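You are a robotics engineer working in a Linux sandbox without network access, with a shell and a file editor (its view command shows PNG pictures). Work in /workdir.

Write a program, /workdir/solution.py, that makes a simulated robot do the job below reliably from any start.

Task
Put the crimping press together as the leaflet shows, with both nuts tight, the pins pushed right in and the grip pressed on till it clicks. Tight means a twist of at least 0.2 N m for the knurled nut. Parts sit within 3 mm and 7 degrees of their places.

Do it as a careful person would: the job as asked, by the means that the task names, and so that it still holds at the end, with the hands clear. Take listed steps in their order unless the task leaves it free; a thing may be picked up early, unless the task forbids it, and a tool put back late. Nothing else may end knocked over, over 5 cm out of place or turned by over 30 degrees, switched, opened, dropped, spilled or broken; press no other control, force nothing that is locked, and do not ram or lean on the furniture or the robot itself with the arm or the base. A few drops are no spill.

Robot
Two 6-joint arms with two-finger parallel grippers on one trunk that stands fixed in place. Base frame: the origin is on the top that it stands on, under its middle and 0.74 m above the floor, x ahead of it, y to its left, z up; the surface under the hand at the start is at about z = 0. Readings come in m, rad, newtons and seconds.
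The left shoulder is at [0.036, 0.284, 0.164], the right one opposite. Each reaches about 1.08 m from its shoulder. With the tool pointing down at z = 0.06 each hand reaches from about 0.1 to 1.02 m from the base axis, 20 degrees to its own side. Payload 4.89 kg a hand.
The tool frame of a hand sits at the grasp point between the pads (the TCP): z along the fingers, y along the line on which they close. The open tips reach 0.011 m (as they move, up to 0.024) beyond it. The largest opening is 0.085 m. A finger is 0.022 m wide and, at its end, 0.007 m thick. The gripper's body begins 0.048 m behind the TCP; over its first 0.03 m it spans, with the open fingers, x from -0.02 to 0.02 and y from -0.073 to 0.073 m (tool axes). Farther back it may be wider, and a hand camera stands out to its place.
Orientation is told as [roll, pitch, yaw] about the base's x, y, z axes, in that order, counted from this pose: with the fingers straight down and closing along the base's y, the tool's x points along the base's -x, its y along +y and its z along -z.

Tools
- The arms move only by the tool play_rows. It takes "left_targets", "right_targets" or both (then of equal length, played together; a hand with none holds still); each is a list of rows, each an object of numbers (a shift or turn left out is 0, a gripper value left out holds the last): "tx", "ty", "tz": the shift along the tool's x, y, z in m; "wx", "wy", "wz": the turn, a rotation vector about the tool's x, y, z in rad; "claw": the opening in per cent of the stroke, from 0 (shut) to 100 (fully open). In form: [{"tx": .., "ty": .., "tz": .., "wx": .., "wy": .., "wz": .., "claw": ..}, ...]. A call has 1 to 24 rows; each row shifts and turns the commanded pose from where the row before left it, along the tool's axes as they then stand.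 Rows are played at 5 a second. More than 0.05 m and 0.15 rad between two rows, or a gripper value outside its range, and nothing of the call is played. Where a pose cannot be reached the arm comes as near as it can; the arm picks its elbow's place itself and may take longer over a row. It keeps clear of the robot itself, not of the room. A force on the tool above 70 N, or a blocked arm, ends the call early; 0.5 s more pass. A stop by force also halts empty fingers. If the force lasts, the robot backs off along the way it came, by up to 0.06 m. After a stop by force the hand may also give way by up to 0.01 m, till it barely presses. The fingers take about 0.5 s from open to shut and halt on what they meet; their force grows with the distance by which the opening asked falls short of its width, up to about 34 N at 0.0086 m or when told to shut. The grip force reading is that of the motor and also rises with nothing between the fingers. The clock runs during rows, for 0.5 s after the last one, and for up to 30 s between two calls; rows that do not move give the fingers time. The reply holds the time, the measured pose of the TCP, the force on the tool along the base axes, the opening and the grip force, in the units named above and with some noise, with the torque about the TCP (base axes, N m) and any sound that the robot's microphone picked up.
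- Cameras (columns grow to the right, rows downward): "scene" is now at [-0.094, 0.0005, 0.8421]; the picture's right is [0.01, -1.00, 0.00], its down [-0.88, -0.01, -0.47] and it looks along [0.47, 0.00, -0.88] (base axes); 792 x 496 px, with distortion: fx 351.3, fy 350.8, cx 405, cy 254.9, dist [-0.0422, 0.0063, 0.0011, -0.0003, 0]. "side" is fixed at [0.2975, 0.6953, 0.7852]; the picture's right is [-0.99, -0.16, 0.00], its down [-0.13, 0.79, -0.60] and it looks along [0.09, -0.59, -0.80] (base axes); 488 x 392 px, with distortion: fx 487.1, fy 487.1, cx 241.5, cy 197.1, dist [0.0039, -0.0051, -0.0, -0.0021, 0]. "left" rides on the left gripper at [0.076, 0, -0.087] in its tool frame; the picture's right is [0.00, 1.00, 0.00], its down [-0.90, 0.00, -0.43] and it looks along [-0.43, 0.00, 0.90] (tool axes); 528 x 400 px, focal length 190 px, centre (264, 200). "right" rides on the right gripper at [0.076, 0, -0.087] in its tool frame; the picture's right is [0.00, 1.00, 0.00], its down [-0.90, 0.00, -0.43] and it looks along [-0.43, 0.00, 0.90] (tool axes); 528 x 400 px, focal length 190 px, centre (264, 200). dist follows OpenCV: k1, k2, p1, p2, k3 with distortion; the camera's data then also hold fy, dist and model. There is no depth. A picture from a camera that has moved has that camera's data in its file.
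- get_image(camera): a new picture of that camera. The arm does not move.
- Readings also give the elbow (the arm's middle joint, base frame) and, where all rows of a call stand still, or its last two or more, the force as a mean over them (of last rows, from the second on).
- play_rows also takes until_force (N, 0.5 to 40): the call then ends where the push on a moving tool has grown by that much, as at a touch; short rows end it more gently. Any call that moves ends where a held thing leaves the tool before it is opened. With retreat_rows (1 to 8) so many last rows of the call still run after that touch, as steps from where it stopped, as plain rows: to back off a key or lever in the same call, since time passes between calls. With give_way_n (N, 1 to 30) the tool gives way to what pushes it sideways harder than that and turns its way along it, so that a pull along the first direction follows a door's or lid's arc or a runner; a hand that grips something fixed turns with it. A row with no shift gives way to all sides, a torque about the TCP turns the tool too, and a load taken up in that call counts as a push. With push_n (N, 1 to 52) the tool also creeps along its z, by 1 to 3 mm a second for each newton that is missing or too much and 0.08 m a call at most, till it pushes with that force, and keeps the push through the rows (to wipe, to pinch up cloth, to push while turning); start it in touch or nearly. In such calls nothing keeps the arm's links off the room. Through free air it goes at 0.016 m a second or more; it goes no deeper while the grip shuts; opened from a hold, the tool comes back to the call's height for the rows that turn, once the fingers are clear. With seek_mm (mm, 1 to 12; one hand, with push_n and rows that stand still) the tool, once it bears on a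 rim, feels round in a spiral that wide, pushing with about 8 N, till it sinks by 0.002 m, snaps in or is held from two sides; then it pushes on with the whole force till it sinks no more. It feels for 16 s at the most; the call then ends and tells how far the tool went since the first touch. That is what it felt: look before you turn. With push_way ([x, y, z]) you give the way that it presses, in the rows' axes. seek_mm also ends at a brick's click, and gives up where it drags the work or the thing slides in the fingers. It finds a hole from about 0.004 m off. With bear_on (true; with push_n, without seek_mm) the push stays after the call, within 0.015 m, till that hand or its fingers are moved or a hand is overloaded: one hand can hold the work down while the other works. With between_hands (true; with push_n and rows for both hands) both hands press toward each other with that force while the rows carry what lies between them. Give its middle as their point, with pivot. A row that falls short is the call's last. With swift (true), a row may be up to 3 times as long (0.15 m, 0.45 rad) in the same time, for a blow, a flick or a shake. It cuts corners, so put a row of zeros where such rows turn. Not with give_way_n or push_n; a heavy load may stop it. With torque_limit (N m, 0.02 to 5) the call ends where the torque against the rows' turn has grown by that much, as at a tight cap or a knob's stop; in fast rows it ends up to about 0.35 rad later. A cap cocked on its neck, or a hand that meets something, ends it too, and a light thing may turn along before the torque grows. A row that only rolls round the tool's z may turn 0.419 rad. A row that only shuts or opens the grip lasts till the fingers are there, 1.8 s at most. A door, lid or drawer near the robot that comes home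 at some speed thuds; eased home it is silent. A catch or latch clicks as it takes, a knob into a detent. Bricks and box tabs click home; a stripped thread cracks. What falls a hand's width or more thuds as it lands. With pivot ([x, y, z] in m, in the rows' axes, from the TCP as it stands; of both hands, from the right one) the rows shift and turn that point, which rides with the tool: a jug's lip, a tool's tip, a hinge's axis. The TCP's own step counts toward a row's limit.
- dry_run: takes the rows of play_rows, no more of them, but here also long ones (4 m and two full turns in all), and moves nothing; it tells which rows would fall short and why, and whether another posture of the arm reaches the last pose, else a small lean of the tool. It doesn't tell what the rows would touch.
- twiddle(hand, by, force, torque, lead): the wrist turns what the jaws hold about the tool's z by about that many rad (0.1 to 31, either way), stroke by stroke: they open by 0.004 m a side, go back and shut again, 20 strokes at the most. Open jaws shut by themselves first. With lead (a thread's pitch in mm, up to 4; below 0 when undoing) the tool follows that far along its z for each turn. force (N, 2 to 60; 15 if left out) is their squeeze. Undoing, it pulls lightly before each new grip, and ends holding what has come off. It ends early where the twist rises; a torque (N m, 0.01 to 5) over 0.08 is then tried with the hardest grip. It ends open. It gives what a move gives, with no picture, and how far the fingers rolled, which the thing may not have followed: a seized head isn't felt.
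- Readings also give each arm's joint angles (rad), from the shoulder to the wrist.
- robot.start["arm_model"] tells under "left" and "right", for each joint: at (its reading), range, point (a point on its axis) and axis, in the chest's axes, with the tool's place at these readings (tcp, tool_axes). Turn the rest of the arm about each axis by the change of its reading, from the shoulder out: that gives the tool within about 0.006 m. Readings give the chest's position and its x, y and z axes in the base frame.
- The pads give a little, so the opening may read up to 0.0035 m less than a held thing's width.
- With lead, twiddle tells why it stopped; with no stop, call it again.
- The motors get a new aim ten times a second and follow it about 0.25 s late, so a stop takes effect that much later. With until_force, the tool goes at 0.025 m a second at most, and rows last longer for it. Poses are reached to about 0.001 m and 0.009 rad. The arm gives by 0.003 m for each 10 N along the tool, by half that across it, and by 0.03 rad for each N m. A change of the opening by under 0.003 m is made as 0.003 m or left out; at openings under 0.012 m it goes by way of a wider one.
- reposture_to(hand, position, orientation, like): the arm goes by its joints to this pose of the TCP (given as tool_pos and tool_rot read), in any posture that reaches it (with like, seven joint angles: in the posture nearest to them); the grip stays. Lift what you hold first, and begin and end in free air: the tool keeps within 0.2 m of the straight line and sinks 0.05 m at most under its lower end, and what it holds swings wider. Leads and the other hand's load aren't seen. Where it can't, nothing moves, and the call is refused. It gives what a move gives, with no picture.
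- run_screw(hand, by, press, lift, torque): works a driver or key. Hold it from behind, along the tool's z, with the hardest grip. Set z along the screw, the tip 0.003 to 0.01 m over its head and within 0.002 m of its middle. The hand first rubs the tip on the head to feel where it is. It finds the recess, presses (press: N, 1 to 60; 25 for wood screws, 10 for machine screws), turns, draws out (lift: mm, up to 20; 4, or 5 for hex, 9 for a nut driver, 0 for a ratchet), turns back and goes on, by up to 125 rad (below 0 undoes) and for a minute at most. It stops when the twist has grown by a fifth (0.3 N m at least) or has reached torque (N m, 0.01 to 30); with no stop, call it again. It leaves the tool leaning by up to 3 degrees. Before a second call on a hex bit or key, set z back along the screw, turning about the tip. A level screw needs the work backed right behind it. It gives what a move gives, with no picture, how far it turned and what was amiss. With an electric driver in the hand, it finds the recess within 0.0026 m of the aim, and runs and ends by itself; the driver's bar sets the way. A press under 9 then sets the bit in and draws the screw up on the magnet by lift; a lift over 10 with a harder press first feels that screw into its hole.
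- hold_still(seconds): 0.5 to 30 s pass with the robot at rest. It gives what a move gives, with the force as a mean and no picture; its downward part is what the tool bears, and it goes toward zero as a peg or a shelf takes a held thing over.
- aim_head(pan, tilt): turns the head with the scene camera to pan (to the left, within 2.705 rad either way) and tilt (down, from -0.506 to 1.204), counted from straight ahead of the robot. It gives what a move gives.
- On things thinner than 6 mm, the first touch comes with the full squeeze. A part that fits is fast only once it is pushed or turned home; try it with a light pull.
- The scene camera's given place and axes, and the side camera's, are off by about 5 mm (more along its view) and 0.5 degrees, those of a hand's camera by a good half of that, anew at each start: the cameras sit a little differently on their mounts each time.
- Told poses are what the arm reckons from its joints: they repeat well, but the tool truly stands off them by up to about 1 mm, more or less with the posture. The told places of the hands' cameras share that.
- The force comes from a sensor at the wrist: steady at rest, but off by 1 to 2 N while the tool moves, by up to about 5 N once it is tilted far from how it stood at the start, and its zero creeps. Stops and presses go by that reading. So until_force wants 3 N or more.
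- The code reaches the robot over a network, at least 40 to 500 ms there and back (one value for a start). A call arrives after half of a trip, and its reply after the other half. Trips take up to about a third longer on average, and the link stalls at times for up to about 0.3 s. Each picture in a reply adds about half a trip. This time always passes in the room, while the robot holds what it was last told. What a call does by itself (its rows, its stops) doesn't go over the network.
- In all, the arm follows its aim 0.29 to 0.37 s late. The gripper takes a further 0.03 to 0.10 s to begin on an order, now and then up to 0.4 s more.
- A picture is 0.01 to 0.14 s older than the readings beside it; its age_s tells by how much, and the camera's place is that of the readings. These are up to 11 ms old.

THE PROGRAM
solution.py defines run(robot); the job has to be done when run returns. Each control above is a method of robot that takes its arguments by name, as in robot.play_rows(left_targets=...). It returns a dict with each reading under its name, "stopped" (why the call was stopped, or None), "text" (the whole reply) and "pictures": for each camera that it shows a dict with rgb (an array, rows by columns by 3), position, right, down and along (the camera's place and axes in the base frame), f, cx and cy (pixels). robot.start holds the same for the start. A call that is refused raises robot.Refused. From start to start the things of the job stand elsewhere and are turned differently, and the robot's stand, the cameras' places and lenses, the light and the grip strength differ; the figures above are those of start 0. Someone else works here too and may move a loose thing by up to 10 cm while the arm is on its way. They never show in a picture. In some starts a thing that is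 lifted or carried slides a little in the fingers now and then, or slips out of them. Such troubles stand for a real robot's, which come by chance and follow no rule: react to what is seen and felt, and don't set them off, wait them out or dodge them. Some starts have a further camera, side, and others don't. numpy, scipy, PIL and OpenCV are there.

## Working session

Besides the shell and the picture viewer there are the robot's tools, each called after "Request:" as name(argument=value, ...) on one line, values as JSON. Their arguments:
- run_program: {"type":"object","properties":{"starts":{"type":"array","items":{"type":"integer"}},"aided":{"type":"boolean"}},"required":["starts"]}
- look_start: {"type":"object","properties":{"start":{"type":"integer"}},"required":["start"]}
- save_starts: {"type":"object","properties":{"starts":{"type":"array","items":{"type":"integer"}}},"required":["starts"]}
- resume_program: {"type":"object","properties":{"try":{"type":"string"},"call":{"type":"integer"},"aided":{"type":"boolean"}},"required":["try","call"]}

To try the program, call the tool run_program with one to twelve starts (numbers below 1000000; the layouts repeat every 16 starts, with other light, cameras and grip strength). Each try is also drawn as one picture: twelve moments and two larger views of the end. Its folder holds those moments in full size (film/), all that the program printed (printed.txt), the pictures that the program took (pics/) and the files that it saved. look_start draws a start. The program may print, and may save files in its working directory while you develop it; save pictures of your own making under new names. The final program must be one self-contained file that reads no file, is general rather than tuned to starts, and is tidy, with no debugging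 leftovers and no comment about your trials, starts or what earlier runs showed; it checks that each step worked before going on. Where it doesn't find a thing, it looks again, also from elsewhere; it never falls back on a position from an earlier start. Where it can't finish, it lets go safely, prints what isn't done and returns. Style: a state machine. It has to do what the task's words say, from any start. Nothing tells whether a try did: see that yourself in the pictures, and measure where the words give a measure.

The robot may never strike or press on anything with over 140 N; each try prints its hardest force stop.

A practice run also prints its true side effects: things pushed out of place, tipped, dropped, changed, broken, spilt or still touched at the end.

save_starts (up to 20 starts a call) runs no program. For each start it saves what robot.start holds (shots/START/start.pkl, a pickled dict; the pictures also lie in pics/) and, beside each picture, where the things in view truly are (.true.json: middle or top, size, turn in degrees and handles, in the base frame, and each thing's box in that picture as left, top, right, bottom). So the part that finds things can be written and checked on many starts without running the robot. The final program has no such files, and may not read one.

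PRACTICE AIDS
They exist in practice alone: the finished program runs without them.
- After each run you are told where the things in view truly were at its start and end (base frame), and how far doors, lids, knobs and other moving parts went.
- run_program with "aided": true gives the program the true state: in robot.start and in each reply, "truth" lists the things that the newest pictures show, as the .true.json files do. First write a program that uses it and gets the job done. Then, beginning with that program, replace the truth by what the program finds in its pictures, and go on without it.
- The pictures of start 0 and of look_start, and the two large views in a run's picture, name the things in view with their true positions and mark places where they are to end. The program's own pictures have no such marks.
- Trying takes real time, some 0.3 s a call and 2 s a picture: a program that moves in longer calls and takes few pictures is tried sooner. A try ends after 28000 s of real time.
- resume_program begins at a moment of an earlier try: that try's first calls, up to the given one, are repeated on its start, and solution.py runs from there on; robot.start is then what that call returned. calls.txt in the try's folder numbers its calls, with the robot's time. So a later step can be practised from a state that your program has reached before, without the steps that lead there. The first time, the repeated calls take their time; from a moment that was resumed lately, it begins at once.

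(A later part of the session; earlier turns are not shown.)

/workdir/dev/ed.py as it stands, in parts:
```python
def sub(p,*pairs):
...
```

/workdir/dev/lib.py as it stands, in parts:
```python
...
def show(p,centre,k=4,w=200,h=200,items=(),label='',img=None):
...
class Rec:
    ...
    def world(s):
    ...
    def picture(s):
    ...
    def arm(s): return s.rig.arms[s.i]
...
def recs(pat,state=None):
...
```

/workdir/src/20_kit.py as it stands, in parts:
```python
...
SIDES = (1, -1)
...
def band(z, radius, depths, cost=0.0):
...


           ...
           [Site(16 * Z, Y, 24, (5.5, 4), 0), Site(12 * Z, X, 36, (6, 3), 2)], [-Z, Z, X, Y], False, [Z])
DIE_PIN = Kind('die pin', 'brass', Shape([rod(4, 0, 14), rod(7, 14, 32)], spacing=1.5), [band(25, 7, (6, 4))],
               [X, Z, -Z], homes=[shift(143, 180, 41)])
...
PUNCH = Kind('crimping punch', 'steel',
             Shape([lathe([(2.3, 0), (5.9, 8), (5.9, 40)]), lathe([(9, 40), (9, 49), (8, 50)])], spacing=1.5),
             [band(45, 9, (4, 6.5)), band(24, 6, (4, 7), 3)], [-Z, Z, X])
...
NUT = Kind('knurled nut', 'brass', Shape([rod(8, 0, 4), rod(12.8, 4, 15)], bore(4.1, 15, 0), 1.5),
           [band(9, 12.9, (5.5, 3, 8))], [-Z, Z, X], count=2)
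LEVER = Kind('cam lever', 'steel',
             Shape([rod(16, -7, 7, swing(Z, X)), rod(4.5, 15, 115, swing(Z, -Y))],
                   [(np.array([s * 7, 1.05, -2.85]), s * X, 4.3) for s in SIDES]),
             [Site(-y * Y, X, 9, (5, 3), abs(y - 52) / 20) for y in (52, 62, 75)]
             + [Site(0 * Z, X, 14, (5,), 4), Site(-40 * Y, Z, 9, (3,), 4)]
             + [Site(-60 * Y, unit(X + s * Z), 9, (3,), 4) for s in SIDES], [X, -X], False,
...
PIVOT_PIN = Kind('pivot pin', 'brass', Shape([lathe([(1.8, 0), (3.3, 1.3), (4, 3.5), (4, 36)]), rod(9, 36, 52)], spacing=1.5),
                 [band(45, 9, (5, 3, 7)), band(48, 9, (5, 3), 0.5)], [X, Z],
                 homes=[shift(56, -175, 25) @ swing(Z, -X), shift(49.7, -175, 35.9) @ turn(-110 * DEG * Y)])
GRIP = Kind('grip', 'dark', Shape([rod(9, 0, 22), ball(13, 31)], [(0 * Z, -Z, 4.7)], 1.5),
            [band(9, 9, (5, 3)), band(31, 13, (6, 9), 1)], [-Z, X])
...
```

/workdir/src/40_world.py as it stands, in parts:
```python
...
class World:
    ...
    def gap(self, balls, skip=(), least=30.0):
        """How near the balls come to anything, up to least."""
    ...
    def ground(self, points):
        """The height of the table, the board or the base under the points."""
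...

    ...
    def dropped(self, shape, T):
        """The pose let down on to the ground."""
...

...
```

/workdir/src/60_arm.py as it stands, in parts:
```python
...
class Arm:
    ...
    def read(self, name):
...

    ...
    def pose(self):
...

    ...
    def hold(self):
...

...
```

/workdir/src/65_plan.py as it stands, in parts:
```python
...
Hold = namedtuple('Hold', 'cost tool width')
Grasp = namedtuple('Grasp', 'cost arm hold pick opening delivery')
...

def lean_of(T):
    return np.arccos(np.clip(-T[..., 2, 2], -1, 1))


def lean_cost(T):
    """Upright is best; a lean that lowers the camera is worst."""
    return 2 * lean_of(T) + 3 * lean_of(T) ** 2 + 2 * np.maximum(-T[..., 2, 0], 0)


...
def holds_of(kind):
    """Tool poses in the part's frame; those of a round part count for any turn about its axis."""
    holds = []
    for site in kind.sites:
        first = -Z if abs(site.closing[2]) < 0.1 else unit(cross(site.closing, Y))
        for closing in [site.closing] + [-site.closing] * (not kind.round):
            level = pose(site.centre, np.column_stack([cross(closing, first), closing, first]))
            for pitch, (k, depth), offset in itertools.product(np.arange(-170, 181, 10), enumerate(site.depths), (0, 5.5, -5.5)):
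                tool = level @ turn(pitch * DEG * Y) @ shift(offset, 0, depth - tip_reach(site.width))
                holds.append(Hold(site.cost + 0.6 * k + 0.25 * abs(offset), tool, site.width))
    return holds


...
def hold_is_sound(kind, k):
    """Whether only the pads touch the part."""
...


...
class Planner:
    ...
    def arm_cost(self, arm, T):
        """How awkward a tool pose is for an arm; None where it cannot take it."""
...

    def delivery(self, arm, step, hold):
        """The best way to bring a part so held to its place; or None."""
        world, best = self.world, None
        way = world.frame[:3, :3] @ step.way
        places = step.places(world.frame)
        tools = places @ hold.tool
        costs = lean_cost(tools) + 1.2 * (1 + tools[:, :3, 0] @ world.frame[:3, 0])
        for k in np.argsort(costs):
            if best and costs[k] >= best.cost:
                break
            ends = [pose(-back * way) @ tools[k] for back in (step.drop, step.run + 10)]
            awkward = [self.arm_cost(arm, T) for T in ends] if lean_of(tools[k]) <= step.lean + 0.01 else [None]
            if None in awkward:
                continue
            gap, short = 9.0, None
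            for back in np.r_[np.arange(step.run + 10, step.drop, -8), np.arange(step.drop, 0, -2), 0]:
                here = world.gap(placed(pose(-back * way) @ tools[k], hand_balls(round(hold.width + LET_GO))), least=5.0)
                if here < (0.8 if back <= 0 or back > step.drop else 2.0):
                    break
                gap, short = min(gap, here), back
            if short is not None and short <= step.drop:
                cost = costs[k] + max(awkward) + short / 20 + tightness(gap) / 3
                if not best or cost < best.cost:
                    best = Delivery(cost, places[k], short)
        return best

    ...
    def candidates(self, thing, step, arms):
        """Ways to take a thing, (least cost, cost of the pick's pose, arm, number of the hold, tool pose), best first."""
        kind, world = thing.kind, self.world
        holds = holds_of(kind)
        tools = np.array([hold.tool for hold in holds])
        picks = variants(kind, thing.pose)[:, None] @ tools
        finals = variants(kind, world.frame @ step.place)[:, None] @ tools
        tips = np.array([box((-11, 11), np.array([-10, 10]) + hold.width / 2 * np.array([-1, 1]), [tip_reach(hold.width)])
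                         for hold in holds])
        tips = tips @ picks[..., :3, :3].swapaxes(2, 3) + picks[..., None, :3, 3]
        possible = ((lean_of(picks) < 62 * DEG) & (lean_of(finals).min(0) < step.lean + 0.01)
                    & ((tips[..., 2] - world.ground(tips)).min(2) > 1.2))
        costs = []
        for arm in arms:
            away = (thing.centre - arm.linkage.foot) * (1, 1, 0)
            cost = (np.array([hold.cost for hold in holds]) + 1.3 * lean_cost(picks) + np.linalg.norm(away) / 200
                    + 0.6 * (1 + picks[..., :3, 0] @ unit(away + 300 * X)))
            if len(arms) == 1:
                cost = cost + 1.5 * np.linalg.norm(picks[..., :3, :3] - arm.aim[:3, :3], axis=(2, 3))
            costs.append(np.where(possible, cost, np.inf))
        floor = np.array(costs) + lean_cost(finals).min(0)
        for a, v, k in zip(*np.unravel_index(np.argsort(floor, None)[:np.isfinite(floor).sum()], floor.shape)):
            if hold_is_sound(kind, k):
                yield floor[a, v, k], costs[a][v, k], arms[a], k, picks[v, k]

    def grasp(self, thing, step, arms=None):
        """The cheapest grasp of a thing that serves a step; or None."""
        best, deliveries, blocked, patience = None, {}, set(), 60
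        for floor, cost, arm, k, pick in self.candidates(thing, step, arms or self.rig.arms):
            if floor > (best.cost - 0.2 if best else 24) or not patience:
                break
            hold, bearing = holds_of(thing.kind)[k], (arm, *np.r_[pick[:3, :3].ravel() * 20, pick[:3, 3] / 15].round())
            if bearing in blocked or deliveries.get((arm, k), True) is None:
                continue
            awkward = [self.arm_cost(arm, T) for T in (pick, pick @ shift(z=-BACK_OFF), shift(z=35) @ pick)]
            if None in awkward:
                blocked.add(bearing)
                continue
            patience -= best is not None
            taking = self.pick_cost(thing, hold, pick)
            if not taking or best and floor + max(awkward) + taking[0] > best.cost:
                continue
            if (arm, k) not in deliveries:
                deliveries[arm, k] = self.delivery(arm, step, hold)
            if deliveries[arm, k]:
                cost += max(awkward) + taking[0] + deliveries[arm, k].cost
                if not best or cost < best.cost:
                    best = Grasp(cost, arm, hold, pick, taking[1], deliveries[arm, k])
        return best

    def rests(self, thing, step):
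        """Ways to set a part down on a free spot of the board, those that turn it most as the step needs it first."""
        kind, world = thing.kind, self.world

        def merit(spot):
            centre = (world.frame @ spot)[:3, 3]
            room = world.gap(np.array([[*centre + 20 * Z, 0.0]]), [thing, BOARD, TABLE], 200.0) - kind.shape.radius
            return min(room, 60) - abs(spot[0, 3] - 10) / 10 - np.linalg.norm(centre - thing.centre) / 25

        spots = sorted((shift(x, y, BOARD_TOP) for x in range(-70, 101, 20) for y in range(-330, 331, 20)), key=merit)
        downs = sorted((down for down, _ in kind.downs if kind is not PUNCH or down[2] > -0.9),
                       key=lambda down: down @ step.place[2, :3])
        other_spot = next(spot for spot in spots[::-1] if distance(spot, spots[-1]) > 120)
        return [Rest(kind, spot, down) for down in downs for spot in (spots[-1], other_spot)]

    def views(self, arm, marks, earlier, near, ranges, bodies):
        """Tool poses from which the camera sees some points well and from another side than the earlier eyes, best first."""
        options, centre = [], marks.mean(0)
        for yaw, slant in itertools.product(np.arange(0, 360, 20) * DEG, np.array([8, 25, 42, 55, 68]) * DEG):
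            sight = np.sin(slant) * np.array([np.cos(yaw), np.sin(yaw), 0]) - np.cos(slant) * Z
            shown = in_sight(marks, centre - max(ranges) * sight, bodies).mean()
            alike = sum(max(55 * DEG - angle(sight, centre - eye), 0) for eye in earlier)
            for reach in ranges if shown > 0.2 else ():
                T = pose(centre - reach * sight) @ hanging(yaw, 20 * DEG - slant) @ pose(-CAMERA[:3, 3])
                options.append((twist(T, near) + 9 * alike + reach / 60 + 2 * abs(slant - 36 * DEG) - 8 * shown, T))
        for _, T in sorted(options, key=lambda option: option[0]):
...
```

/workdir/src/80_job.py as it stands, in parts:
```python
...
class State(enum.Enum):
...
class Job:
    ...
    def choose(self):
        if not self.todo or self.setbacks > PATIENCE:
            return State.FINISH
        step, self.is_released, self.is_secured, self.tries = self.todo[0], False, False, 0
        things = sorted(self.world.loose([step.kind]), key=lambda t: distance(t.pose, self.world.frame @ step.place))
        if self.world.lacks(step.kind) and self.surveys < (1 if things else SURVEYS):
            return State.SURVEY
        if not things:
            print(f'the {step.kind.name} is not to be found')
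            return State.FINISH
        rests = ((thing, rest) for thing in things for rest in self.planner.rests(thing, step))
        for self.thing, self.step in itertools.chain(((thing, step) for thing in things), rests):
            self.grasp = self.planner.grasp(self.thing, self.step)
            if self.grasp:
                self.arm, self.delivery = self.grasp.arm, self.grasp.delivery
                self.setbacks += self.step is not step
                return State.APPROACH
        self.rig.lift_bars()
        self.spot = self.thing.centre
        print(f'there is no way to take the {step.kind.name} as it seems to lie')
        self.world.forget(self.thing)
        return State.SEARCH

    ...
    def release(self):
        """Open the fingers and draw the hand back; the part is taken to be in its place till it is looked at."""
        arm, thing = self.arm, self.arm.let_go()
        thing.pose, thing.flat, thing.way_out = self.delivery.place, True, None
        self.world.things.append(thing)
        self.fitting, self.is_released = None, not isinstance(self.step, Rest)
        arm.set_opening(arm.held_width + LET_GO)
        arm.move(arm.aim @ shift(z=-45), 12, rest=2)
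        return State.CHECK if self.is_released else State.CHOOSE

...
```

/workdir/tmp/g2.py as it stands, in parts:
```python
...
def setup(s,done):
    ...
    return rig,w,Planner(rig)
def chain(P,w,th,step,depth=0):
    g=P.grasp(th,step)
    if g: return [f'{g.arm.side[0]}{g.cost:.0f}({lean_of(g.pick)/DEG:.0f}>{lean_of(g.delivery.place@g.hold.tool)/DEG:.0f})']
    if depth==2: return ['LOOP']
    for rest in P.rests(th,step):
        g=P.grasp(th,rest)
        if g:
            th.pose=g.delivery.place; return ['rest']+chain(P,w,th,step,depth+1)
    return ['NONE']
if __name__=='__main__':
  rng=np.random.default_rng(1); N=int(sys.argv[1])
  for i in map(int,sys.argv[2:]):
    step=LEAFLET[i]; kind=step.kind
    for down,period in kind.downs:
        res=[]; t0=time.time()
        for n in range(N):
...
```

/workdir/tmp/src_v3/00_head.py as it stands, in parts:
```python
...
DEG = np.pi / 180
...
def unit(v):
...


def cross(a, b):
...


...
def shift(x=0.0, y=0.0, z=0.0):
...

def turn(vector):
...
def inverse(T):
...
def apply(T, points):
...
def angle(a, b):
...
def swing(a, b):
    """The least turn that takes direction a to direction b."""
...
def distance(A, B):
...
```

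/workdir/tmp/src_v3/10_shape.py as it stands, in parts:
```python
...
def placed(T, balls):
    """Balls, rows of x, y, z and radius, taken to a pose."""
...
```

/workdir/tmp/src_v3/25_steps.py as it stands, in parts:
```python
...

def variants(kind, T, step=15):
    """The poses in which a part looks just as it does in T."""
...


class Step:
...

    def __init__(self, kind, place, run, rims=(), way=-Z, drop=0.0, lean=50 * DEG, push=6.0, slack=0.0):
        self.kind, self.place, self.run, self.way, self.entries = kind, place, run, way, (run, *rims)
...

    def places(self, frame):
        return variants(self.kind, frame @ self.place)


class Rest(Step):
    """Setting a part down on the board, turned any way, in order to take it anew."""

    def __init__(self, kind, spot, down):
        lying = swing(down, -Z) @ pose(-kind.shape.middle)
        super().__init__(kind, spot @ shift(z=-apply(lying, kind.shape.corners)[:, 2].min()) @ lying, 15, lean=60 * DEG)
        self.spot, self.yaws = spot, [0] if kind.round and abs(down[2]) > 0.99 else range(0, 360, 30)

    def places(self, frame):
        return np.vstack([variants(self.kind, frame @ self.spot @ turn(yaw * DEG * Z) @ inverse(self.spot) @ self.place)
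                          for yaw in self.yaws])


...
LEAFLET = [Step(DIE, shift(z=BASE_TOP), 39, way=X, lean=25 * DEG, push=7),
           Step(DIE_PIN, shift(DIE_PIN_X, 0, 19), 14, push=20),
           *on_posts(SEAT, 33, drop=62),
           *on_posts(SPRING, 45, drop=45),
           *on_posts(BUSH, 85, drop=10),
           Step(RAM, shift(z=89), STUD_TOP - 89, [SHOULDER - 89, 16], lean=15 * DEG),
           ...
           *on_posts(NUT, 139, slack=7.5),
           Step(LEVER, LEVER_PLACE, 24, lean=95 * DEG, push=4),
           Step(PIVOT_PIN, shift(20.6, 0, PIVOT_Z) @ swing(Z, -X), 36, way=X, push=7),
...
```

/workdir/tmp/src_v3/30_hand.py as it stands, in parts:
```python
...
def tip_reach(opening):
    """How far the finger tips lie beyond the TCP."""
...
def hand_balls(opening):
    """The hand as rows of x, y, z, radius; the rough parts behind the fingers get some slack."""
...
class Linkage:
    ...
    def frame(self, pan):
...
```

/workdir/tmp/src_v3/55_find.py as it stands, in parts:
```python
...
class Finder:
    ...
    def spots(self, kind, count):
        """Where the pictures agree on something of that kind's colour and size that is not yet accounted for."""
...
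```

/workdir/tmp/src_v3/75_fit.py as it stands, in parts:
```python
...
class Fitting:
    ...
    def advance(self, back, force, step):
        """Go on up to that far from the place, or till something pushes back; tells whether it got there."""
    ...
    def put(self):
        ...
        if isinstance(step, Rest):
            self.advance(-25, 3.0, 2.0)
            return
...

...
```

```bash
cd /workdir && python3 - <<'E'
exec(open('dev/ed.py').read())
sub('25_steps.py',
("""    def __init__(self, kind, place, run, rims=(), way=-Z, drop=0.0, lean=50 * DEG, push=6.0, slack=0.0):""",
"""    slant = 0.0

    def __init__(self, kind, place, run, rims=(), way=-Z, drop=0.0, lean=100 * DEG, push=6.0, slack=0.0):"""),
("""    def places(self, frame):
        return variants(self.kind, frame @ self.place)
""","""    def places(self, frame, tool):
        \"\"\"The poses in which the part may be let go, when the tool has that pose in the part's frame.\"\"\"
        return variants(self.kind, frame @ self.place)
"""),
("""    \"\"\"Setting a part down on the board, turned any way, in order to take it anew.\"\"\"

    def __init__(self, kind, spot, down):
        lying = swing(down, -Z) @ pose(-kind.shape.middle)
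        super().__init__(kind, spot @ shift(z=-apply(lying, kind.shape.corners)[:, 2].min()) @ lying, 15, lean=60 * DEG)
        self.spot, self.yaws = spot, [0] if kind.round and abs(down[2]) > 0.99 else range(0, 360, 30)

    def places(self, frame):
        return np.vstack([variants(self.kind, frame @ self.spot @ turn(yaw * DEG * Z) @ inverse(self.spot) @ self.place)
                          for yaw in self.yaws])
""","""    \"\"\"Setting a part down on one of its sides, in order to take it anew.  It may be let go aslant, to tip on to that side.\"\"\"

    slant = 35 * DEG

    def __init__(self, kind, spot, down):
        super().__init__(kind, swing(down, -Z) @ pose(-kind.shape.middle), 15, drop=6, lean=62 * DEG)
        self.spot, self.is_upright = spot, kind.round and abs(down[2]) > 0.99

    def aslant(self, place, tool):
        \"\"\"The place, tipped so that the tool leans less, and standing on the ground.\"\"\"
        fingers = (place @ tool)[:3, 2]
        tipped = [turn(a * unit(cross(fingers, 1e-6 * X - Z))) @ place for a in np.arange(0, 51, 5) * DEG]
        heights = [-apply(T, self.kind.shape.corners)[:, 2].min() for T in tipped]
        k = max(0, min(np.argmax(heights) - 3, round(angle(fingers, -Z) / (5 * DEG)) - 6))
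        return shift(z=heights[k]) @ tipped[k]

    def places(self, frame, tool):
        level = variants(self.kind, self.place, 360 if self.is_upright else 15)
        tipped = [self.aslant(place, tool) for place in level[lean_of(level @ tool) < self.lean + self.slant]]
        return np.reshape([frame @ self.spot @ turn(yaw * DEG * Z) @ T for T in tipped for yaw in range(0, 360, 30)], (-1, 4, 4))
"""),
("24, lean=95 * DEG, push=4)","24, push=4)"),
("""def variants(kind, T, step=15):""","""def lean_of(T):
    \"\"\"The angle between the fingers and straight down.\"\"\"
    return np.arccos(np.clip(-T[..., 2, 2], -1, 1))


def variants(kind, T, step=15):"""))
sub('65_plan.py',
("""def lean_of(T):
    return np.arccos(np.clip(-T[..., 2, 2], -1, 1))


def lean_cost(T):
    \"\"\"Upright is best; a lean that lowers the camera is worst.\"\"\"
    return 2 * lean_of(T) + 3 * lean_of(T) ** 2 + 2 * np.maximum(-T[..., 2, 0], 0)
""","""def lean_cost(T, less=0.0):
    \"\"\"Upright is best; a lean that lowers the camera is worst.\"\"\"
    lean = np.maximum(lean_of(T) - less, 0)
    return 2 * lean + 3 * lean ** 2 + 2 * np.clip(-T[..., 2, 0], 0, lean)
"""),
("""            for pitch, (k, depth), offset in itertools.product(np.arange(-170, 181, 10), enumerate(site.depths), (0, 5.5, -5.5)):
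                tool = level @ turn(pitch * DEG * Y) @ shift(offset, 0, depth - tip_reach(site.width))
                holds.append(Hold(site.cost + 0.6 * k + 0.25 * abs(offset), tool, site.width))
""","""            depths = [(depth, 0.6 * k) for k, depth in enumerate(site.depths)] + [(2.0, 4.0)]
            offsets = [(0, 0)] + [(s * offset, cost) for offset, cost in ((5.5, 1.4), (8, 5)) for s in SIDES]
            for pitch, (depth, shallow), (offset, aside) in itertools.product(np.arange(-170, 181, 10), depths, offsets):
                tool = level @ turn(pitch * DEG * Y) @ shift(offset, 0, depth - tip_reach(site.width))
                holds.append(Hold(site.cost + shallow + aside, tool, site.width))
"""),
("places = step.places(world.frame)","places = step.places(world.frame, hold.tool)"),
("(lean_of(finals).min(0) < step.lean + 0.01)","(lean_of(finals).min(0) < step.lean + step.slant + 0.01)"),
("lean_cost(finals).min(0)","lean_cost(finals, step.slant).min(0)"),
("""    def grasp(self, thing, step, arms=None):""","""    def grasp(self, thing, step, arms=None, ceiling=40.0):"""),
("(best.cost - 0.2 if best else 24)","(best.cost - 0.2 if best else ceiling)"),
("""                if not best or cost < best.cost:
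                    best = Grasp(""","""                if cost < (best.cost if best else ceiling):
                    best = Grasp("""),
("""        return [Rest(kind, spot, down) for down in downs for spot in (spots[-1], other_spot)]
""","""        return [Rest(kind, spot, down) for down in downs for spot in (spots[-1], other_spot)]

    def options(self, things, step):
        \"\"\"Things and steps with a ceiling for their cost: straight to the place if that is easy, else by way of a rest.\"\"\"
        yield from ((thing, step, 16.0) for thing in things)
        for thing in things:
            up, better, others = step.place[2, :3], [], []
            for rest in self.rests(thing, step):
                gain = (variants(thing.kind, rest.place, 360)[:, 2, :3] @ up).max() - (variants(thing.kind, thing.pose, 360)[:, 2, :3] @ up).max()
                (better if gain > 0.4 else others).append(rest)
            yield from ((thing, way, 40.0) for way in better + [step] + others)
"""))
sub('20_kit.py',
("[band(25, 7, (6, 4))],","[band(25, 7, (6, 4)), band(29, 7, (4,), 3)],"),
("[band(9, 12.9, (5.5, 3, 8))]","[band(9, 12.9, (5.5, 3, 8)), band(6.5, 12.9, (3,), 4)]"))
sub('80_job.py',
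("""        rests = ((thing, rest) for thing in things for rest in self.planner.rests(thing, step))
        for self.thing, self.step in itertools.chain(((thing, step) for thing in things), rests):
            self.grasp = self.planner.grasp(self.thing, self.step)
""","""        for self.thing, self.step, ceiling in self.planner.options(things, step):
            self.grasp = self.planner.grasp(self.thing, self.step, ceiling=ceiling)
"""),
("""                self.setbacks += self.step is not step
""",""),
("""        self.world.things.append(thing)
        self.fitting, self.is_released = None, not isinstance(self.step, Rest)
""","""        self.fitting, self.is_released = None, not isinstance(self.step, Rest)
        self.world.things += [thing] * self.is_released
"""),
("return State.CHECK if self.is_released else State.CHOOSE","return State.CHECK if self.is_released else State.SEARCH"))
sub('75_fit.py',("self.advance(-25, 3.0, 2.0)","self.advance(self.short or -25, 3.0, 2.0)"))
s=open('tmp/g2.py').read()
a=s.index('def chain'); b=s.index("if __name__")
s=s[:a]+'''def chain(P,w,th,step,depth=0):
    for _,st,ceiling in P.options([th],step):
        g=P.grasp(th,st,ceiling=ceiling)
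        if g:
            txt=f'{g.arm.side[0]}{g.cost:.0f}h{g.hold.cost:.0f}({lean_of(g.pick)/DEG:.0f}>{lean_of(g.delivery.place@g.hold.tool)/DEG:.0f})'
            if st is step: return [txt]
            if depth==3: return ['LOOP']
            T=g.delivery.place; V=variants(th.kind,st.place)[:,2,:3]; up=V[(V@T[2,:3]).argmax()]
            th.pose=w.dropped(th.shape,pose(apply(T,th.shape.middle))@swing(T[:3,:3]@up,Z)@pose(-apply(T,th.shape.middle))@T)
            return ['R'+txt]+chain(P,w,th,step,depth+1)
    return ['NONE']
'''+s[b:]
s=s.replace("    for down,period in kind.downs:","    for down,period in kind.downs:\n        if down@step.place[2,:3]<-0.9: continue")
open('tmp/g2.py','w').write(s)
E
(OMP_NUM_THREADS=1 timeout 570 python3 tmp/g2.py 4 0 1 2 4 6 8 9 > tmp/g2a.txt 2>&1 &  OMP_NUM_THREADS=1 timeout 570 python3 tmp/g2.py 4 10 11 12 14 15 16 > tmp/g2b.txt 2>&1; wait); cat tmp/g2a.txt tmp/g2b.txt
```

```text
anvil die [-0. -0.  1.] 19.8s Rl13h3(10>51)+Rr17h2(19>55)+l2h0(0>0) Rl11h2(10>51)+Rl19h2(19>55)+r2h0(0>0) Rl11h2(10>51)+Rl12h2(29>45)+l2h0(0>0) Rr11h3(30>31)+Rr9h2(21>21)+Rr6h2(11>11)+LOOP[15, -256]
anvil die [ 1. -0. -0.] 0.8s Rr10h1(0>55)+r3h0(0>0) Rr11h1(0>55)+l2h0(0>0) Rr9h1(20>35)+r4h0(0>0) Rr12h2(0>55)+r4h1(10>10)
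anvil die [-0.   0.9  0.3] 1.2s Rr12h2(40>35)+l3h0(0>0) Rl11h2(39>35)+l2h0(0>0) Rr12h2(39>35)+r3h0(0>0) Rr13h2(49>30)+r6h1(10>10)
die pin [ 1.  -0.1  0. ] 3.1s Rl24h9(50>40)+l4h1(0>0) Rr23h9(31>60)+r3h1(0>0) NONE[135, 270] Rl22h9(31>60)+l3h1(0>0)
die pin [ 0. -0.  1.] 15.7s Rr9h1(0>55)+Rr9h4(9>9)+Rr9h4(9>9)+LOOP[136, -306] Rr8h1(0>55)+Rr7h4(6>7)+Rr7h4(6>7)+LOOP[-77, -87] Rr8h1(0>55)+Rr9h4(12>13)+Rr9h4(12>13)+LOOP[91, -225] Rr14h5(30>28)+Rr10h4(9>9)+Rr10h4(9>9)+LOOP[-128, -166]
spring seat [ 0.9 -0.3  0. ] 4.5s l13h0(23>70) l13h1(30>60) r14h1(30>60) r13h1(30>60)
return spring [ 1.   0.1 -0. ] 1.5s NONE[5, 115] l14h1(21>70) r15h0(6>90) l14h1(21>70)
guide bush [ 0. -0.  1.] 2.7s Rr10h3(10>44)+Rl13h4(24>45)+l2h0(0>0) Rr10h3(10>43)+Rr13h4(24>45)+r2h0(0>0) Rl10h3(20>33)+Rl13h3(15>55)+l2h0(0>0) Rr10h3(10>44)+Rl12h3(15>55)+l2h0(0>0)
guide bush [1.  0.1 0.2] 2.1s Rr13h4(24>45)+r2h0(0>0) Rl15h4(24>45)+r2h0(0>0) Rl13h4(25>45)+l2h0(0>0) r38h12(27>90)
ram plate [ 1. -0. -0.] 4.1s Rl14h3(40>55)+l3h0(0>0) Rl10h3(10>55)+l4h1(10>10) Rr10h3(0>55)+r5h1(10>10) Rl11h3(0>55)+l5h1(10>10)
crimping punch [-0.  0.  1.] 4.9s Rl11h3(20>41)+l15h1(8>80) Rr11h3(20>41)+l18h1(8>80) Rr11h3(20>41)+l19h1(8>80) Rr10h3(10>51)+Rr7h1(18>18)+Rr7h1(18>18)+LOOP[134, -307]
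crimping punch [ 1.  -0.1 -0.1] 2.1s r13h0(17>70) r15h0(16>70) l17h1(8>80) l16h1(10>80)
thrust cap [ 0. -0.  1.] 3.3s Rl5h1(0>35)+Rl18h3(36>55)+l2h0(0>0) Rr6h1(0>35)+Rr15h2(31>55)+r2h0(0>0) Rl5h1(0>35)+Rr23h6(38>55)+l2h0(0>0) Rr6h1(10>34)+Rr16h3(36>55)+l2h0(0>0)
thrust cap [ 0.9 -0.1  0.3] 1.8s Rr24h7(46>45)+r2h0(0>0) Rr14h2(50>35)+r2h0(0>0) Rr21h6(38>55)+l2h0(0>0) Rr14h1(30>55)+l2h0(0>0)
press head [1. 0. 0.] 0.9s Rl13h4(10>55)+l3h0(0>0) Rl11h4(10>55)+l4h0(10>10) Rl12h4(10>55)+l4h0(0>0) Rl14h4(40>55)+l3h0(10>10)
press head [-1. -0. -0.] 0.8s Rl12h4(10>55)+l3h0(0>0) Rl12h4(10>55)+l6h0(10>10) Rr11h4(10>55)+r5h0(10>10) Rl17h5(10>55)+l3h0(10>10)
knurled nut [-0.  0.  1.] 4.5s Rl14h2(20>55)+l15h1(31>60) Rr13h2(20>55)+Rr8h0(6>55)+r1h0(0>0) Rr13h2(20>55)+Rr9h0(6>55)+r3h0(0>0) Rr13h2(20>55)+Rl13h0(6>55)+r4h1(10>10)
knurled nut [ 1.  -0.1  0. ] 3.2s r16h2(13>80) Rr9h1(21>35)+r2h0(0>0) Rr10h1(13>45)+l2h0(0>0) l16h1(40>50)
cam lever [ 1. -0. -0.] 6.2s Rl7h4(1>1)+Rl6h4(1>1)+Rl6h4(1>1)+LOOP[84, 135] Rl7h4(1>1)+Rl8h4(1>1)+Rl8h4(1>1)+LOOP[77, 313] Rr8h4(1>1)+Rr9h5(11>11)+Rr9h5(11>11)+LOOP[112, -304] NONE[69, -175]
cam lever [-1. -0.  0.] 7.4s Rr9h4(9>9)+Rr9h4(1>1)+Rr9h4(1>1)+LOOP[-13, -309] Rr6h4(1>1)+Rr6h4(1>1)+Rr6h4(1>1)+LOOP[-44, -152] Rr8h4(1>1)+Rr8h4(9>9)+Rr8h4(9>9)+LOOP[109, -261] Rr12h5(21>21)+Rr11h5(21>21)+Rr11h5(21>21)+LOOP[-67, -180]
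pivot pin [ 0.9 -0.3 -0.2] 2.0s l4h1(10>0) l5h0(10>0) r7h2(11>10) r5h0(10>0)
pivot pin [ 0. -0.  1.] 61.6s Rl3h1(0>0)+Rl2h1(0>0)+Rl2h1(0>0)+LOOP[130, 297] Rr5h1(10>10)+Rl2h0(0>0)+Rl2h0(0>0)+LOOP[-79, -41] Rr4h1(10>10)+Rr6h1(10>10)+Rr4h1(10>10)+LOOP[72, -83] Rr6h1(10>10)+Rr5h1(10>10)+Rr5h1(10>10)+LOOP[7, -264]
grip [-0.  0. -1.] 0.7s l13h1(40>32) r10h1(0>70) r11h1(30>45) l12h1(50>24)
grip [ 1.  -0.1 -0.1] 0.6s r5h1(8>10) r5h1(8>10) l5h0(8>10) r6h1(11>20)
```

```bash
cd /workdir && python3 - <<'E'
exec(open('dev/ed.py').read())
sub('65_plan.py',
("""        yield from ((thing, step, 16.0) for thing in things)
        for thing in things:
            up, better, others = step.place[2, :3], [], []
            for rest in self.rests(thing, step):
                gain = (variants(thing.kind, rest.place, 360)[:, 2, :3] @ up).max() - (variants(thing.kind, thing.pose, 360)[:, 2, :3] @ up).max()
                (better if gain > 0.4 else others).append(rest)
            yield from ((thing, way, 40.0) for way in better + [step] + others)
""","""        yield from ((thing, step, 16.0) for thing in things)
        for thing in things:
            rests = self.rests(thing, step)
            better = [rest for rest in rests if step.tilt_of(rest.place) < step.tilt_of(thing.pose) - 40 * DEG]
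            yield from ((thing, way, 40.0) for way in better + [step] + rests[len(better):])
"""),
("""        downs = sorted((down for down, _ in kind.downs if kind is not PUNCH or down[2] > -0.9),
                       key=lambda down: down @ step.place[2, :3])
        other_spot = next(spot for spot in spots[::-1] if distance(spot, spots[-1]) > 120)
        return [Rest(kind, spot, down) for down in downs for spot in (spots[-1], other_spot)]
""","""        other_spot = next(spot for spot in spots[::-1] if distance(spot, spots[-1]) > 120)
        rests = [Rest(kind, spot, down) for down, _ in kind.downs for spot in (spots[-1], other_spot)]
        return sorted((rest for rest in rests if rest.is_steady), key=lambda rest: step.tilt_of(rest.place))
"""))
sub('25_steps.py',
("""    def places(self, frame, tool):
        \"\"\"The poses in""","""    def tilt_of(self, T):
        \"\"\"How far a part in that pose has to be tipped for this step.\"\"\"
        return np.arccos(np.clip((variants(self.kind, T)[:, 2, :3] @ self.place[2, :3]).max(), -1, 1))

    def places(self, frame, tool):
        \"\"\"The poses in"""),
("""abs(down[2]) > 0.99

""","""abs(down[2]) > 0.99
        self.is_steady = not self.is_upright or kind not in (PUNCH, DIE_PIN, PIVOT_PIN)

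"""))
E
cat > tmp/g3.py <<'E'
exec(open('/workdir/tmp/g2.py').read().split("if __name__")[0])
import collections
step=LEAFLET[14]
for s in (2,5,10,4):
  rig,w,P=setup(s,14)
  for arm in rig.arms:
    ok=[]
    for k,hold in enumerate(holds_of(LEVER)):
        if abs(hold.tool[0,1])>0.1 or abs(hold.tool[0,2])<0.55 or not hold_is_sound(LEVER,k): continue
        if hold.cost>5: continue
        T=w.frame@step.place@hold.tool
        a=[P.arm_cost(arm,pose((0,0,b))@T) for b in (0,34)]
        g=w.gap(placed(T,hand_balls(16)),least=9)
        if None not in a: ok.append((T[:3,2].round(1).tolist(),round(max(a),1),round(g,1),bool(P.delivery(arm,step,hold))))
    print(s,arm.side,ok[:7],len(ok))
E
OMP_NUM_THREADS=1 timeout 570 python3 tmp/g3.py | sed 's/np.float64//g'
```

```text
2 left [([-0.9, 0.5, -0.2], 0.0, (-4.5), False), ([-0.9, 0.5, -0.2], 0.0, (-4.5), False)] 2
2 right [([-0.6, 0.7, -0.3], 0.0, (-3.0), False), ([-0.8, 0.6, -0.2], 0.0, (-3.4), False), ([-0.9, 0.5, -0.2], 0.0, (-4.5), False), ([-0.9, 0.5, -0.2], 0.0, (-4.5), False), ([-0.8, 0.6, -0.2], (0.1), (-2.6), False), ([-0.6, 0.7, -0.3], (0.2), (-1.8), False)] 6
5 left [([-0.6, 0.7, -0.3], 0.0, (-3.0), False), ([-0.8, 0.6, -0.2], 0.0, (-3.4), False), ([-0.9, 0.5, -0.2], 0.0, (-4.5), False), ([-0.9, 0.5, -0.2], 0.0, (-4.5), False), ([-0.8, 0.6, -0.2], 0.0, (-2.6), False), ([-0.6, 0.7, -0.3], 0.0, (-1.8), False)] 6
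5 right [([0.9, 0.5, -0.2], (1.3), (-4.5), False), ([0.8, 0.6, -0.2], (2.1), (-2.6), False), ([-0.6, 0.7, -0.3], 0.0, (-3.0), False), ([-0.8, 0.6, -0.2], 0.0, (-3.4), False), ([-0.9, 0.5, -0.2], 0.0, (-4.5), False), ([-0.9, 0.5, -0.2], (0.2), (-4.5), False), ([-0.8, 0.6, -0.2], (0.4), (-2.6), False)] 10
10 left [] 0
10 right [([-0.6, 0.7, -0.3], 0.0, (-3.0), False), ([-0.8, 0.6, -0.2], 0.0, (-3.4), False), ([-0.9, 0.5, -0.2], 0.0, (-4.5), False), ([-0.9, 0.5, -0.2], 0.0, (-4.5), False), ([-0.8, 0.6, -0.2], 0.0, (-2.6), False), ([-0.6, 0.7, -0.3], (0.1), (-1.8), False)] 6
4 left [([-0.6, 0.7, -0.3], (2.4), (-3.0), False), ([-0.8, 0.6, -0.2], (0.4), (-3.4), False), ([-0.8, 0.6, -0.2], (0.4), (-2.6), False), ([-0.6, 0.7, -0.3], (2.4), (-1.8), False)] 4
4 right [([-0.6, 0.7, -0.3], 0.0, (-3.0), False), ([-0.8, 0.6, -0.2], 0.0, (-3.4), False), ([-0.9, 0.5, -0.2], 0.0, (-4.5), False), ([-0.9, 0.5, -0.2], (0.0), (-4.5), False), ([-0.8, 0.6, -0.2], (0.1), (-2.6), False), ([-0.6, 0.7, -0.3], (0.2), (-1.8), False)] 6
```

```bash
cd /workdir && grep -l "no clear way" runs/01[47]*/printed.txt; grep -B3 -A4 "no clear way" runs/017*/printed.txt | cut -d- -f2- | cut -c1-170; grep -v "frame\|advance 26\|advance 19" runs/017_start8/printed.txt | sed -n '/== cam/,$p' | cut -c1-190 | head -70
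```

```text
runs/017_start15/printed.txt
  [125 241s] check [68.55  0.47  0.13] [68.84  0.46  1.05]
the return spring is in
  [125 241s] == return spring  left cost 18.5 hold 2.0 lean 60->30 short 0.0 [174. 132.  10.]
runs/017_start15/printed.txt:APPROACH: no clear way for the left hand
  [134 265s] search [174.42 131.79  10.02] lacks []
  [134 265s] == return spring  left cost 18.5 hold 2.0 lean 60->30 short 0.0 [174. 132.  10.]
runs/017_start15/printed.txt:APPROACH: no clear way for the left hand
  [143 286s] search [174.42 131.79  10.02] lacks []
  [143 286s] == return spring REST left cost 16.8 hold 2.0 lean 31->60 short 0.0 [174. 132.  10.]
  [147 296s] refit 2 245 0.68 [ 0.21  0.35 -0.18] 0.5 True
  [150 301s] grip 21.6 21.0 <[-0.3   0.09  0.96] [ 2  4 -4]> [-0.9 -0.5  0.7] 28.7
  [262 560s] == cam lever  right cost 3.7 hold 0.0 lean 0->0 short 0.0 [ 436. -296.   46.]
  [264 565s] refit 1 76 0.26 [-0.03 -0.19 -0.14] 0.3 True
  [267 571s] grip 8.8 9 <[-0.24 -0.4  -0.12] [ 0 -3  0]> [ 0.4 -0.1  0.7] 25.2
  [270 577s] TRUE held [-0.13  0.26 -0.41] tilt 70 19.9
  [270 577s] in hand 49 93 0.19 0.36 drift 2.3 <[ 0.23 -1.09  2.02] [-20  -1  -3]>
  [272 582s] witness 111 164 0.24 0.36 <[ 0.51 -1.28  0.27] [-37   5  -7]>
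the cam lever has slid in the fingers
  [275 589s] advance 27 left 27.19 <[ 0.44 -0.66 -0.02] [4 2 0]> [-0.7  0.7 -1.3] [-0.17 -0.12  0.  ]
  [276 591s] advance 20 left 20.7 <[ 0.03  0.05 -0.  ] [-3 -1  0]> [0.3 0.6 0. ] [-0.17 -0.06 -0.02]
  [277 593s] advance 4.0 left 5.1 <[ 0.23 -0.11 -0.01] [-3 -1  2]> [ 0.2 -0.9  0.1] [-0.08 -0.07 -0.03]
  [278 595s] advance -4.6 left 2.1 <[ 0.53  0.3  -0.02] [-2 -1  2]> [0.6 0.3 0.6] [-0.17 -0.11 -0.03]
  [281 598s] check [101.29   0.34   0.55] [121.43   0.39   4.64]
the cam lever is in
  [281 598s] == pivot pin  right cost 3.2 hold 1.4 lean 0->0 short 0.0 [ 350. -240.   25.]
  [285 609s] refit 2 146 0.39 [-2.29  0.13  2.69] 20.5 False
  [289 619s] grip 18.0 18 <[ 0.82  0.3  -0.36] [ 0 -1  5]> [-0.2  1.1  0.6] 25.1
  [292 626s] TRUE held [ 0.45 -0.89  0.2 ] tilt 89 90.1
  [292 626s] in hand 97 106 0.47 0.51 drift 0.8 <[-0.81 -0.23 -1.62] [ -2 -28   6]>
  [294 632s] witness 111 125 0.36 0.41 <[ 0.09 -0.22 -0.14] [-2 29  2]>
  [297 641s] advance 39 left 38.8 <[ 0.06 -0.52 -0.38] [1 2 1]> [-1.1  0.7 -0.5] [-0.16 -0.15  0.01]
  [298 642s] advance 32 left 31.9 <[-0.02  0.76  0.13] [ 2  2 -1]> [-1.2  0.3 -0.5] [-0.09 -0.16  0.01]
  [299 644s] advance 4.0 left 4.2 <[-0.01  0.5   0.07] [ 2  2 -1]> [-1.   0.5 -0.5] [-0.11 -0.13  0.02]
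  [300 647s] advance -5.8 left -1.3 <[-0.01  0.69  0.08] [ 2  2 -1]> [-2.6  0.3  0.1] [-0.08 -0.16  0.02]
  [303 651s] check [55.54  0.52  0.57] [68.01  0.52  0.95]
the pivot pin is in
  [303 651s] == grip  right cost 5.0 hold 0.6 lean 8->10 short 0.0 [ 385. -319.   21.]
  [305 656s] refit 1 96 0.45 [-0.19  0.29 -0.28] 2.8 True
  [308 662s] grip 18.0 18 <[-0.14 -0.29  0.14] [-2 -1 -1]> [-0.4  0.6  0.6] 24.5
  [311 669s] in hand 91 154 0.5 0.81 drift 2.3 <[4.19 0.12 4.36] [  6 -16   4]>
  [313 676s] witness 149 199 0.7 0.85 <[2.74 0.12 3.65] [ 8 -2  2]>
the grip has slid in the fingers
  [318 688s] advance 5.5 left 6.2 <[-0.17  0.11  0.93] [ 1 -3  5]> [-1.  -4.4  1.4] [-0.11 -0.13  0.03]
  [319 690s] advance -3.9 left 6.24 <[-0.09  0.11  0.52] [ 1 -2  5]> [-0.6 -2.5  0.9] [-0.03 -0.09  0.  ]
  [320 692s] advance -4.859999999999999 left 6.38 <[-0.03  0.1   0.15] [-1 -2  5]> [-0.6 -2.9  1.1] [-0.03 -0.12  0.01]
INSERT: the grip stopped 4.9 mm short of its place
  [323 695s] in hand 122 140 0.7 0.81 drift 0.6 <[-0.76 -0.03  0.38] [-9 38  1]>
  [325 702s] witness 165 187 0.74 0.84 <[-0.99 -0.03  0.26] [-8 39  1]>
the grip has slid in the fingers
  [330 715s] advance 5.5 left 6.49 <[ 0.04  0.23 -0.27] [  0 -10   3]> [-1.1 -1.6  1. ] [-0.04 -0.17  0.02]
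  [331 717s] advance -3.9 left 6.63 <[-0.03  0.53  0.21] [-3 -3  3]> [-0.8 -2.2  1. ] [-0.09 -0.1   0.03]
  [332 718s] advance -4.859999999999999 left 6.54 <[-0.02  0.33  0.17] [-3 -5  5]> [-0.7 -2.2  0.7] [-0.15 -0.13  0.02]
INSERT: the grip stopped 5.0 mm short of its place
  [335 722s] in hand 147 147 0.85 0.85 drift 0.1 <[0.22 0.   0.11] [-3 -1  1]>
  [337 729s] witness 196 195 0.88 0.88 <[ 0.04 -0.01  0.  ] [-3  0  0]>
  [342 742s] advance 5.5 left 6.51 <[ 0.1  -0.42 -0.73] [-5 -5  0]> [-0.9 -4.5  0.8] [-0.11 -0.16  0.01]
  [343 743s] advance -3.9 left 6.6 <[ 0.1  -0.02 -0.7 ] [-5 -4 -2]> [-0.6 -2.6  0.5] [-0.14 -0.09  0.01]
  [344 745s] advance -4.859999999999999 left 6.43 <[ 0.03 -0.02 -0.24] [-5 -4 -2]> [-0.7 -2.5  0.5] [-0.15 -0.08 -0.01]
INSERT: the grip stopped 4.9 mm short of its place
  [348 756s] advance -25 left -3.15 <[-0.01  1.21 -0.16] [-3 -1 -3]> [-1.1  0.8  1. ] [-0.1  -0.21  0.02]
  [350 760s] == grip  right cost 5.3 hold 0.6 lean 8->18 short 0.0 [ 331. -375.   21.]
  [354 769s] refit 2 225 0.58 [-4.63  2.33 -0.3 ] 0.6 True
  [357 775s] grip 18.0 18 <[-0.51 -0.28 -0.03] [-2 -6  1]> [-1.   0.6  1. ] 24.3
  [360 781s] in hand 74 162 0.41 0.84 drift 3.1 <[ 4.96 -0.03  5.47] [ -7 -21   0]>
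  [363 790s] witness 128 192 0.53 0.76 <[ 2.57 -0.03  4.16] [-9  4  1]>
the grip has slid in the fingers
  [369 804s] advance 5.5 left 6.1 <[ 0.04  0.07 -0.25] [ 2 -4 -1]> [ 0.  -3.1  1.3] [-0.01 -0.07  0.01]
  [370 806s] advance -3.9 left 6.03 <[ 0.07 -0.19 -0.45] [ 2 -3 -3]> [-0.3 -2.1  1.2] [-0.02 -0.1   0.01]
  [371 807s] advance -4.859999999999999 left 5.85 <[ 0.08 -0.07 -0.49] [ 0 -9 -2]> [-0.7 -1.7  1.3] [-0.02 -0.11  0.01]
INSERT: the grip stopped 4.3 mm short of its place
  [374 811s] in hand 151 158 0.8 0.83 drift 0.3 <[ 1.76 -0.04  0.98] [  3 -17  -2]>
  [377 819s] witness 191 194 0.75 0.76 <[0.51 0.   0.33] [ 4 -4 -1]>
  [382 832s] advance 5.5 left 6.2 <[ 0.07  0.19 -0.4 ] [ 0 -4  0]> [-0.3 -2.8  0.9] [ 0.03 -0.08  0.03]
  [383 833s] advance -3.9 left 6.17 <[ 0.04  0.55 -0.21] [ 2 -4  0]> [-0.2 -2.3  1.1] [ 0.01 -0.03  0.01]
  [384 835s] advance -4.859999999999999 left 6.02 <[ 0.07  0.4  -0.41] [  0 -11  -1]> [-0.1 -2.4  1.3] [ 0.04 -0.04  0.01]
INSERT: the grip stopped 4.5 mm short of its place
  [387 839s] in hand 151 156 0.8 0.82 drift 0.4 <[ 2.01 -0.04  1.07] [  5 -19  -3]>
  [390 847s] witness 190 190 0.74 0.74 <[0.26 0.02 0.15] [ 4 -1  0]>
  [395 859s] advance 5.5 left 6.19 <[ 0.06  0.43 -0.32] [ 4  1 -2]> [-0.5 -3.8  1.7] [-0.06 -0.06  0.01]
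  [396 861s] advance -3.9 left 6.04 <[ 0.08  0.48 -0.47] [ 3 -6 -2]> [-0.2 -1.8  1.4] [ 0.   -0.02  0.02]
  [397 862s] advance -4.859999999999999 left 6.12 <[ 0.03  0.29 -0.16] [2 1 0]> [-1.  -2.   1.6] [-0.07 -0.15  0.02]
```

```bash
cd /workdir && sed -n '/\[311 /,/\[320 /p' runs/017_start8/printed.txt | cut -c1-170; cat > tmp/v2.py <<'E'
exec(open('/workdir/dev/lib.py').read())
R={r.call:r for r in recs('017_start8')}
ims=[]
a,b=R[311],R[313]
held=a.held[1]; T=a.l['tool']@held
for r in (a,b):
    c=apply(T,GRIP.shape.middle); d=np.linalg.norm(r.picture.eye-c)
    k=d/22
    ims+=[show(r.picture,c,k,420,420),show(r.picture,c,k,420,420,[(GRIP.shape,T)])]
r=R[305]; th=[t for t in r.world.things if t.kind is GRIP][0]; k=np.linalg.norm(r.picture.eye-th.centre)/22
ims+=[show(r.picture,th.centre,k,420,420),show(r.picture,th.centre,k,420,420,[(GRIP.shape,th.pose)])]
cv2.imwrite('tmp/a.png',np.vstack([np.hstack(ims[0::2]),np.hstack(ims[1::2])]))
print(held)
E
python3 tmp/v2.py
```

```text
  [311 669s] frame 0.32 [ 1.56  0.77 -0.93] [-0.06  5.57  4.48]
  [311 669s] in hand 91 154 0.5 0.81 drift 2.3 <[4.19 0.12 4.36] [  6 -16   4]>
  [313 676s] frame 0.42 [ 0.05  0.29 -0.21] [-1.8  -0.62 -1.28]
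  [313 676s] witness 149 199 0.7 0.85 <[2.74 0.12 3.65] [ 8 -2  2]>
the grip has slid in the fingers
  [316 685s] advance 26 left 26.1 <[ 0.1  -0.33 -0.52] [-1  0  5]> [-0.7 -0.4 -0.1] [ 0.02 -0.12  0.01]
  [317 687s] advance 19 left 19.18 <[-0.06  0.22  0.34] [-1  0  5]> [-0.9 -0.3 -0.3] [-0.02 -0.16  0.01]
  [318 688s] advance 5.5 left 6.2 <[-0.17  0.11  0.93] [ 1 -3  5]> [-1.  -4.4  1.4] [-0.11 -0.13  0.03]
  [319 690s] advance -3.9 left 6.24 <[-0.09  0.11  0.52] [ 1 -2  5]> [-0.6 -2.5  0.9] [-0.03 -0.09  0.  ]
  [320 692s] advance -4.859999999999999 left 6.38 <[-0.03  0.1   0.15] [-1 -2  5]> [-0.6 -2.9  1.1] [-0.03 -0.12  0.01]
[[-0.17  0.   -0.98  9.01]
 [ 0.    1.    0.    0.  ]
 [ 0.98  0.   -0.17 22.59]
 [ 0.    0.    0.    1.  ]]
```

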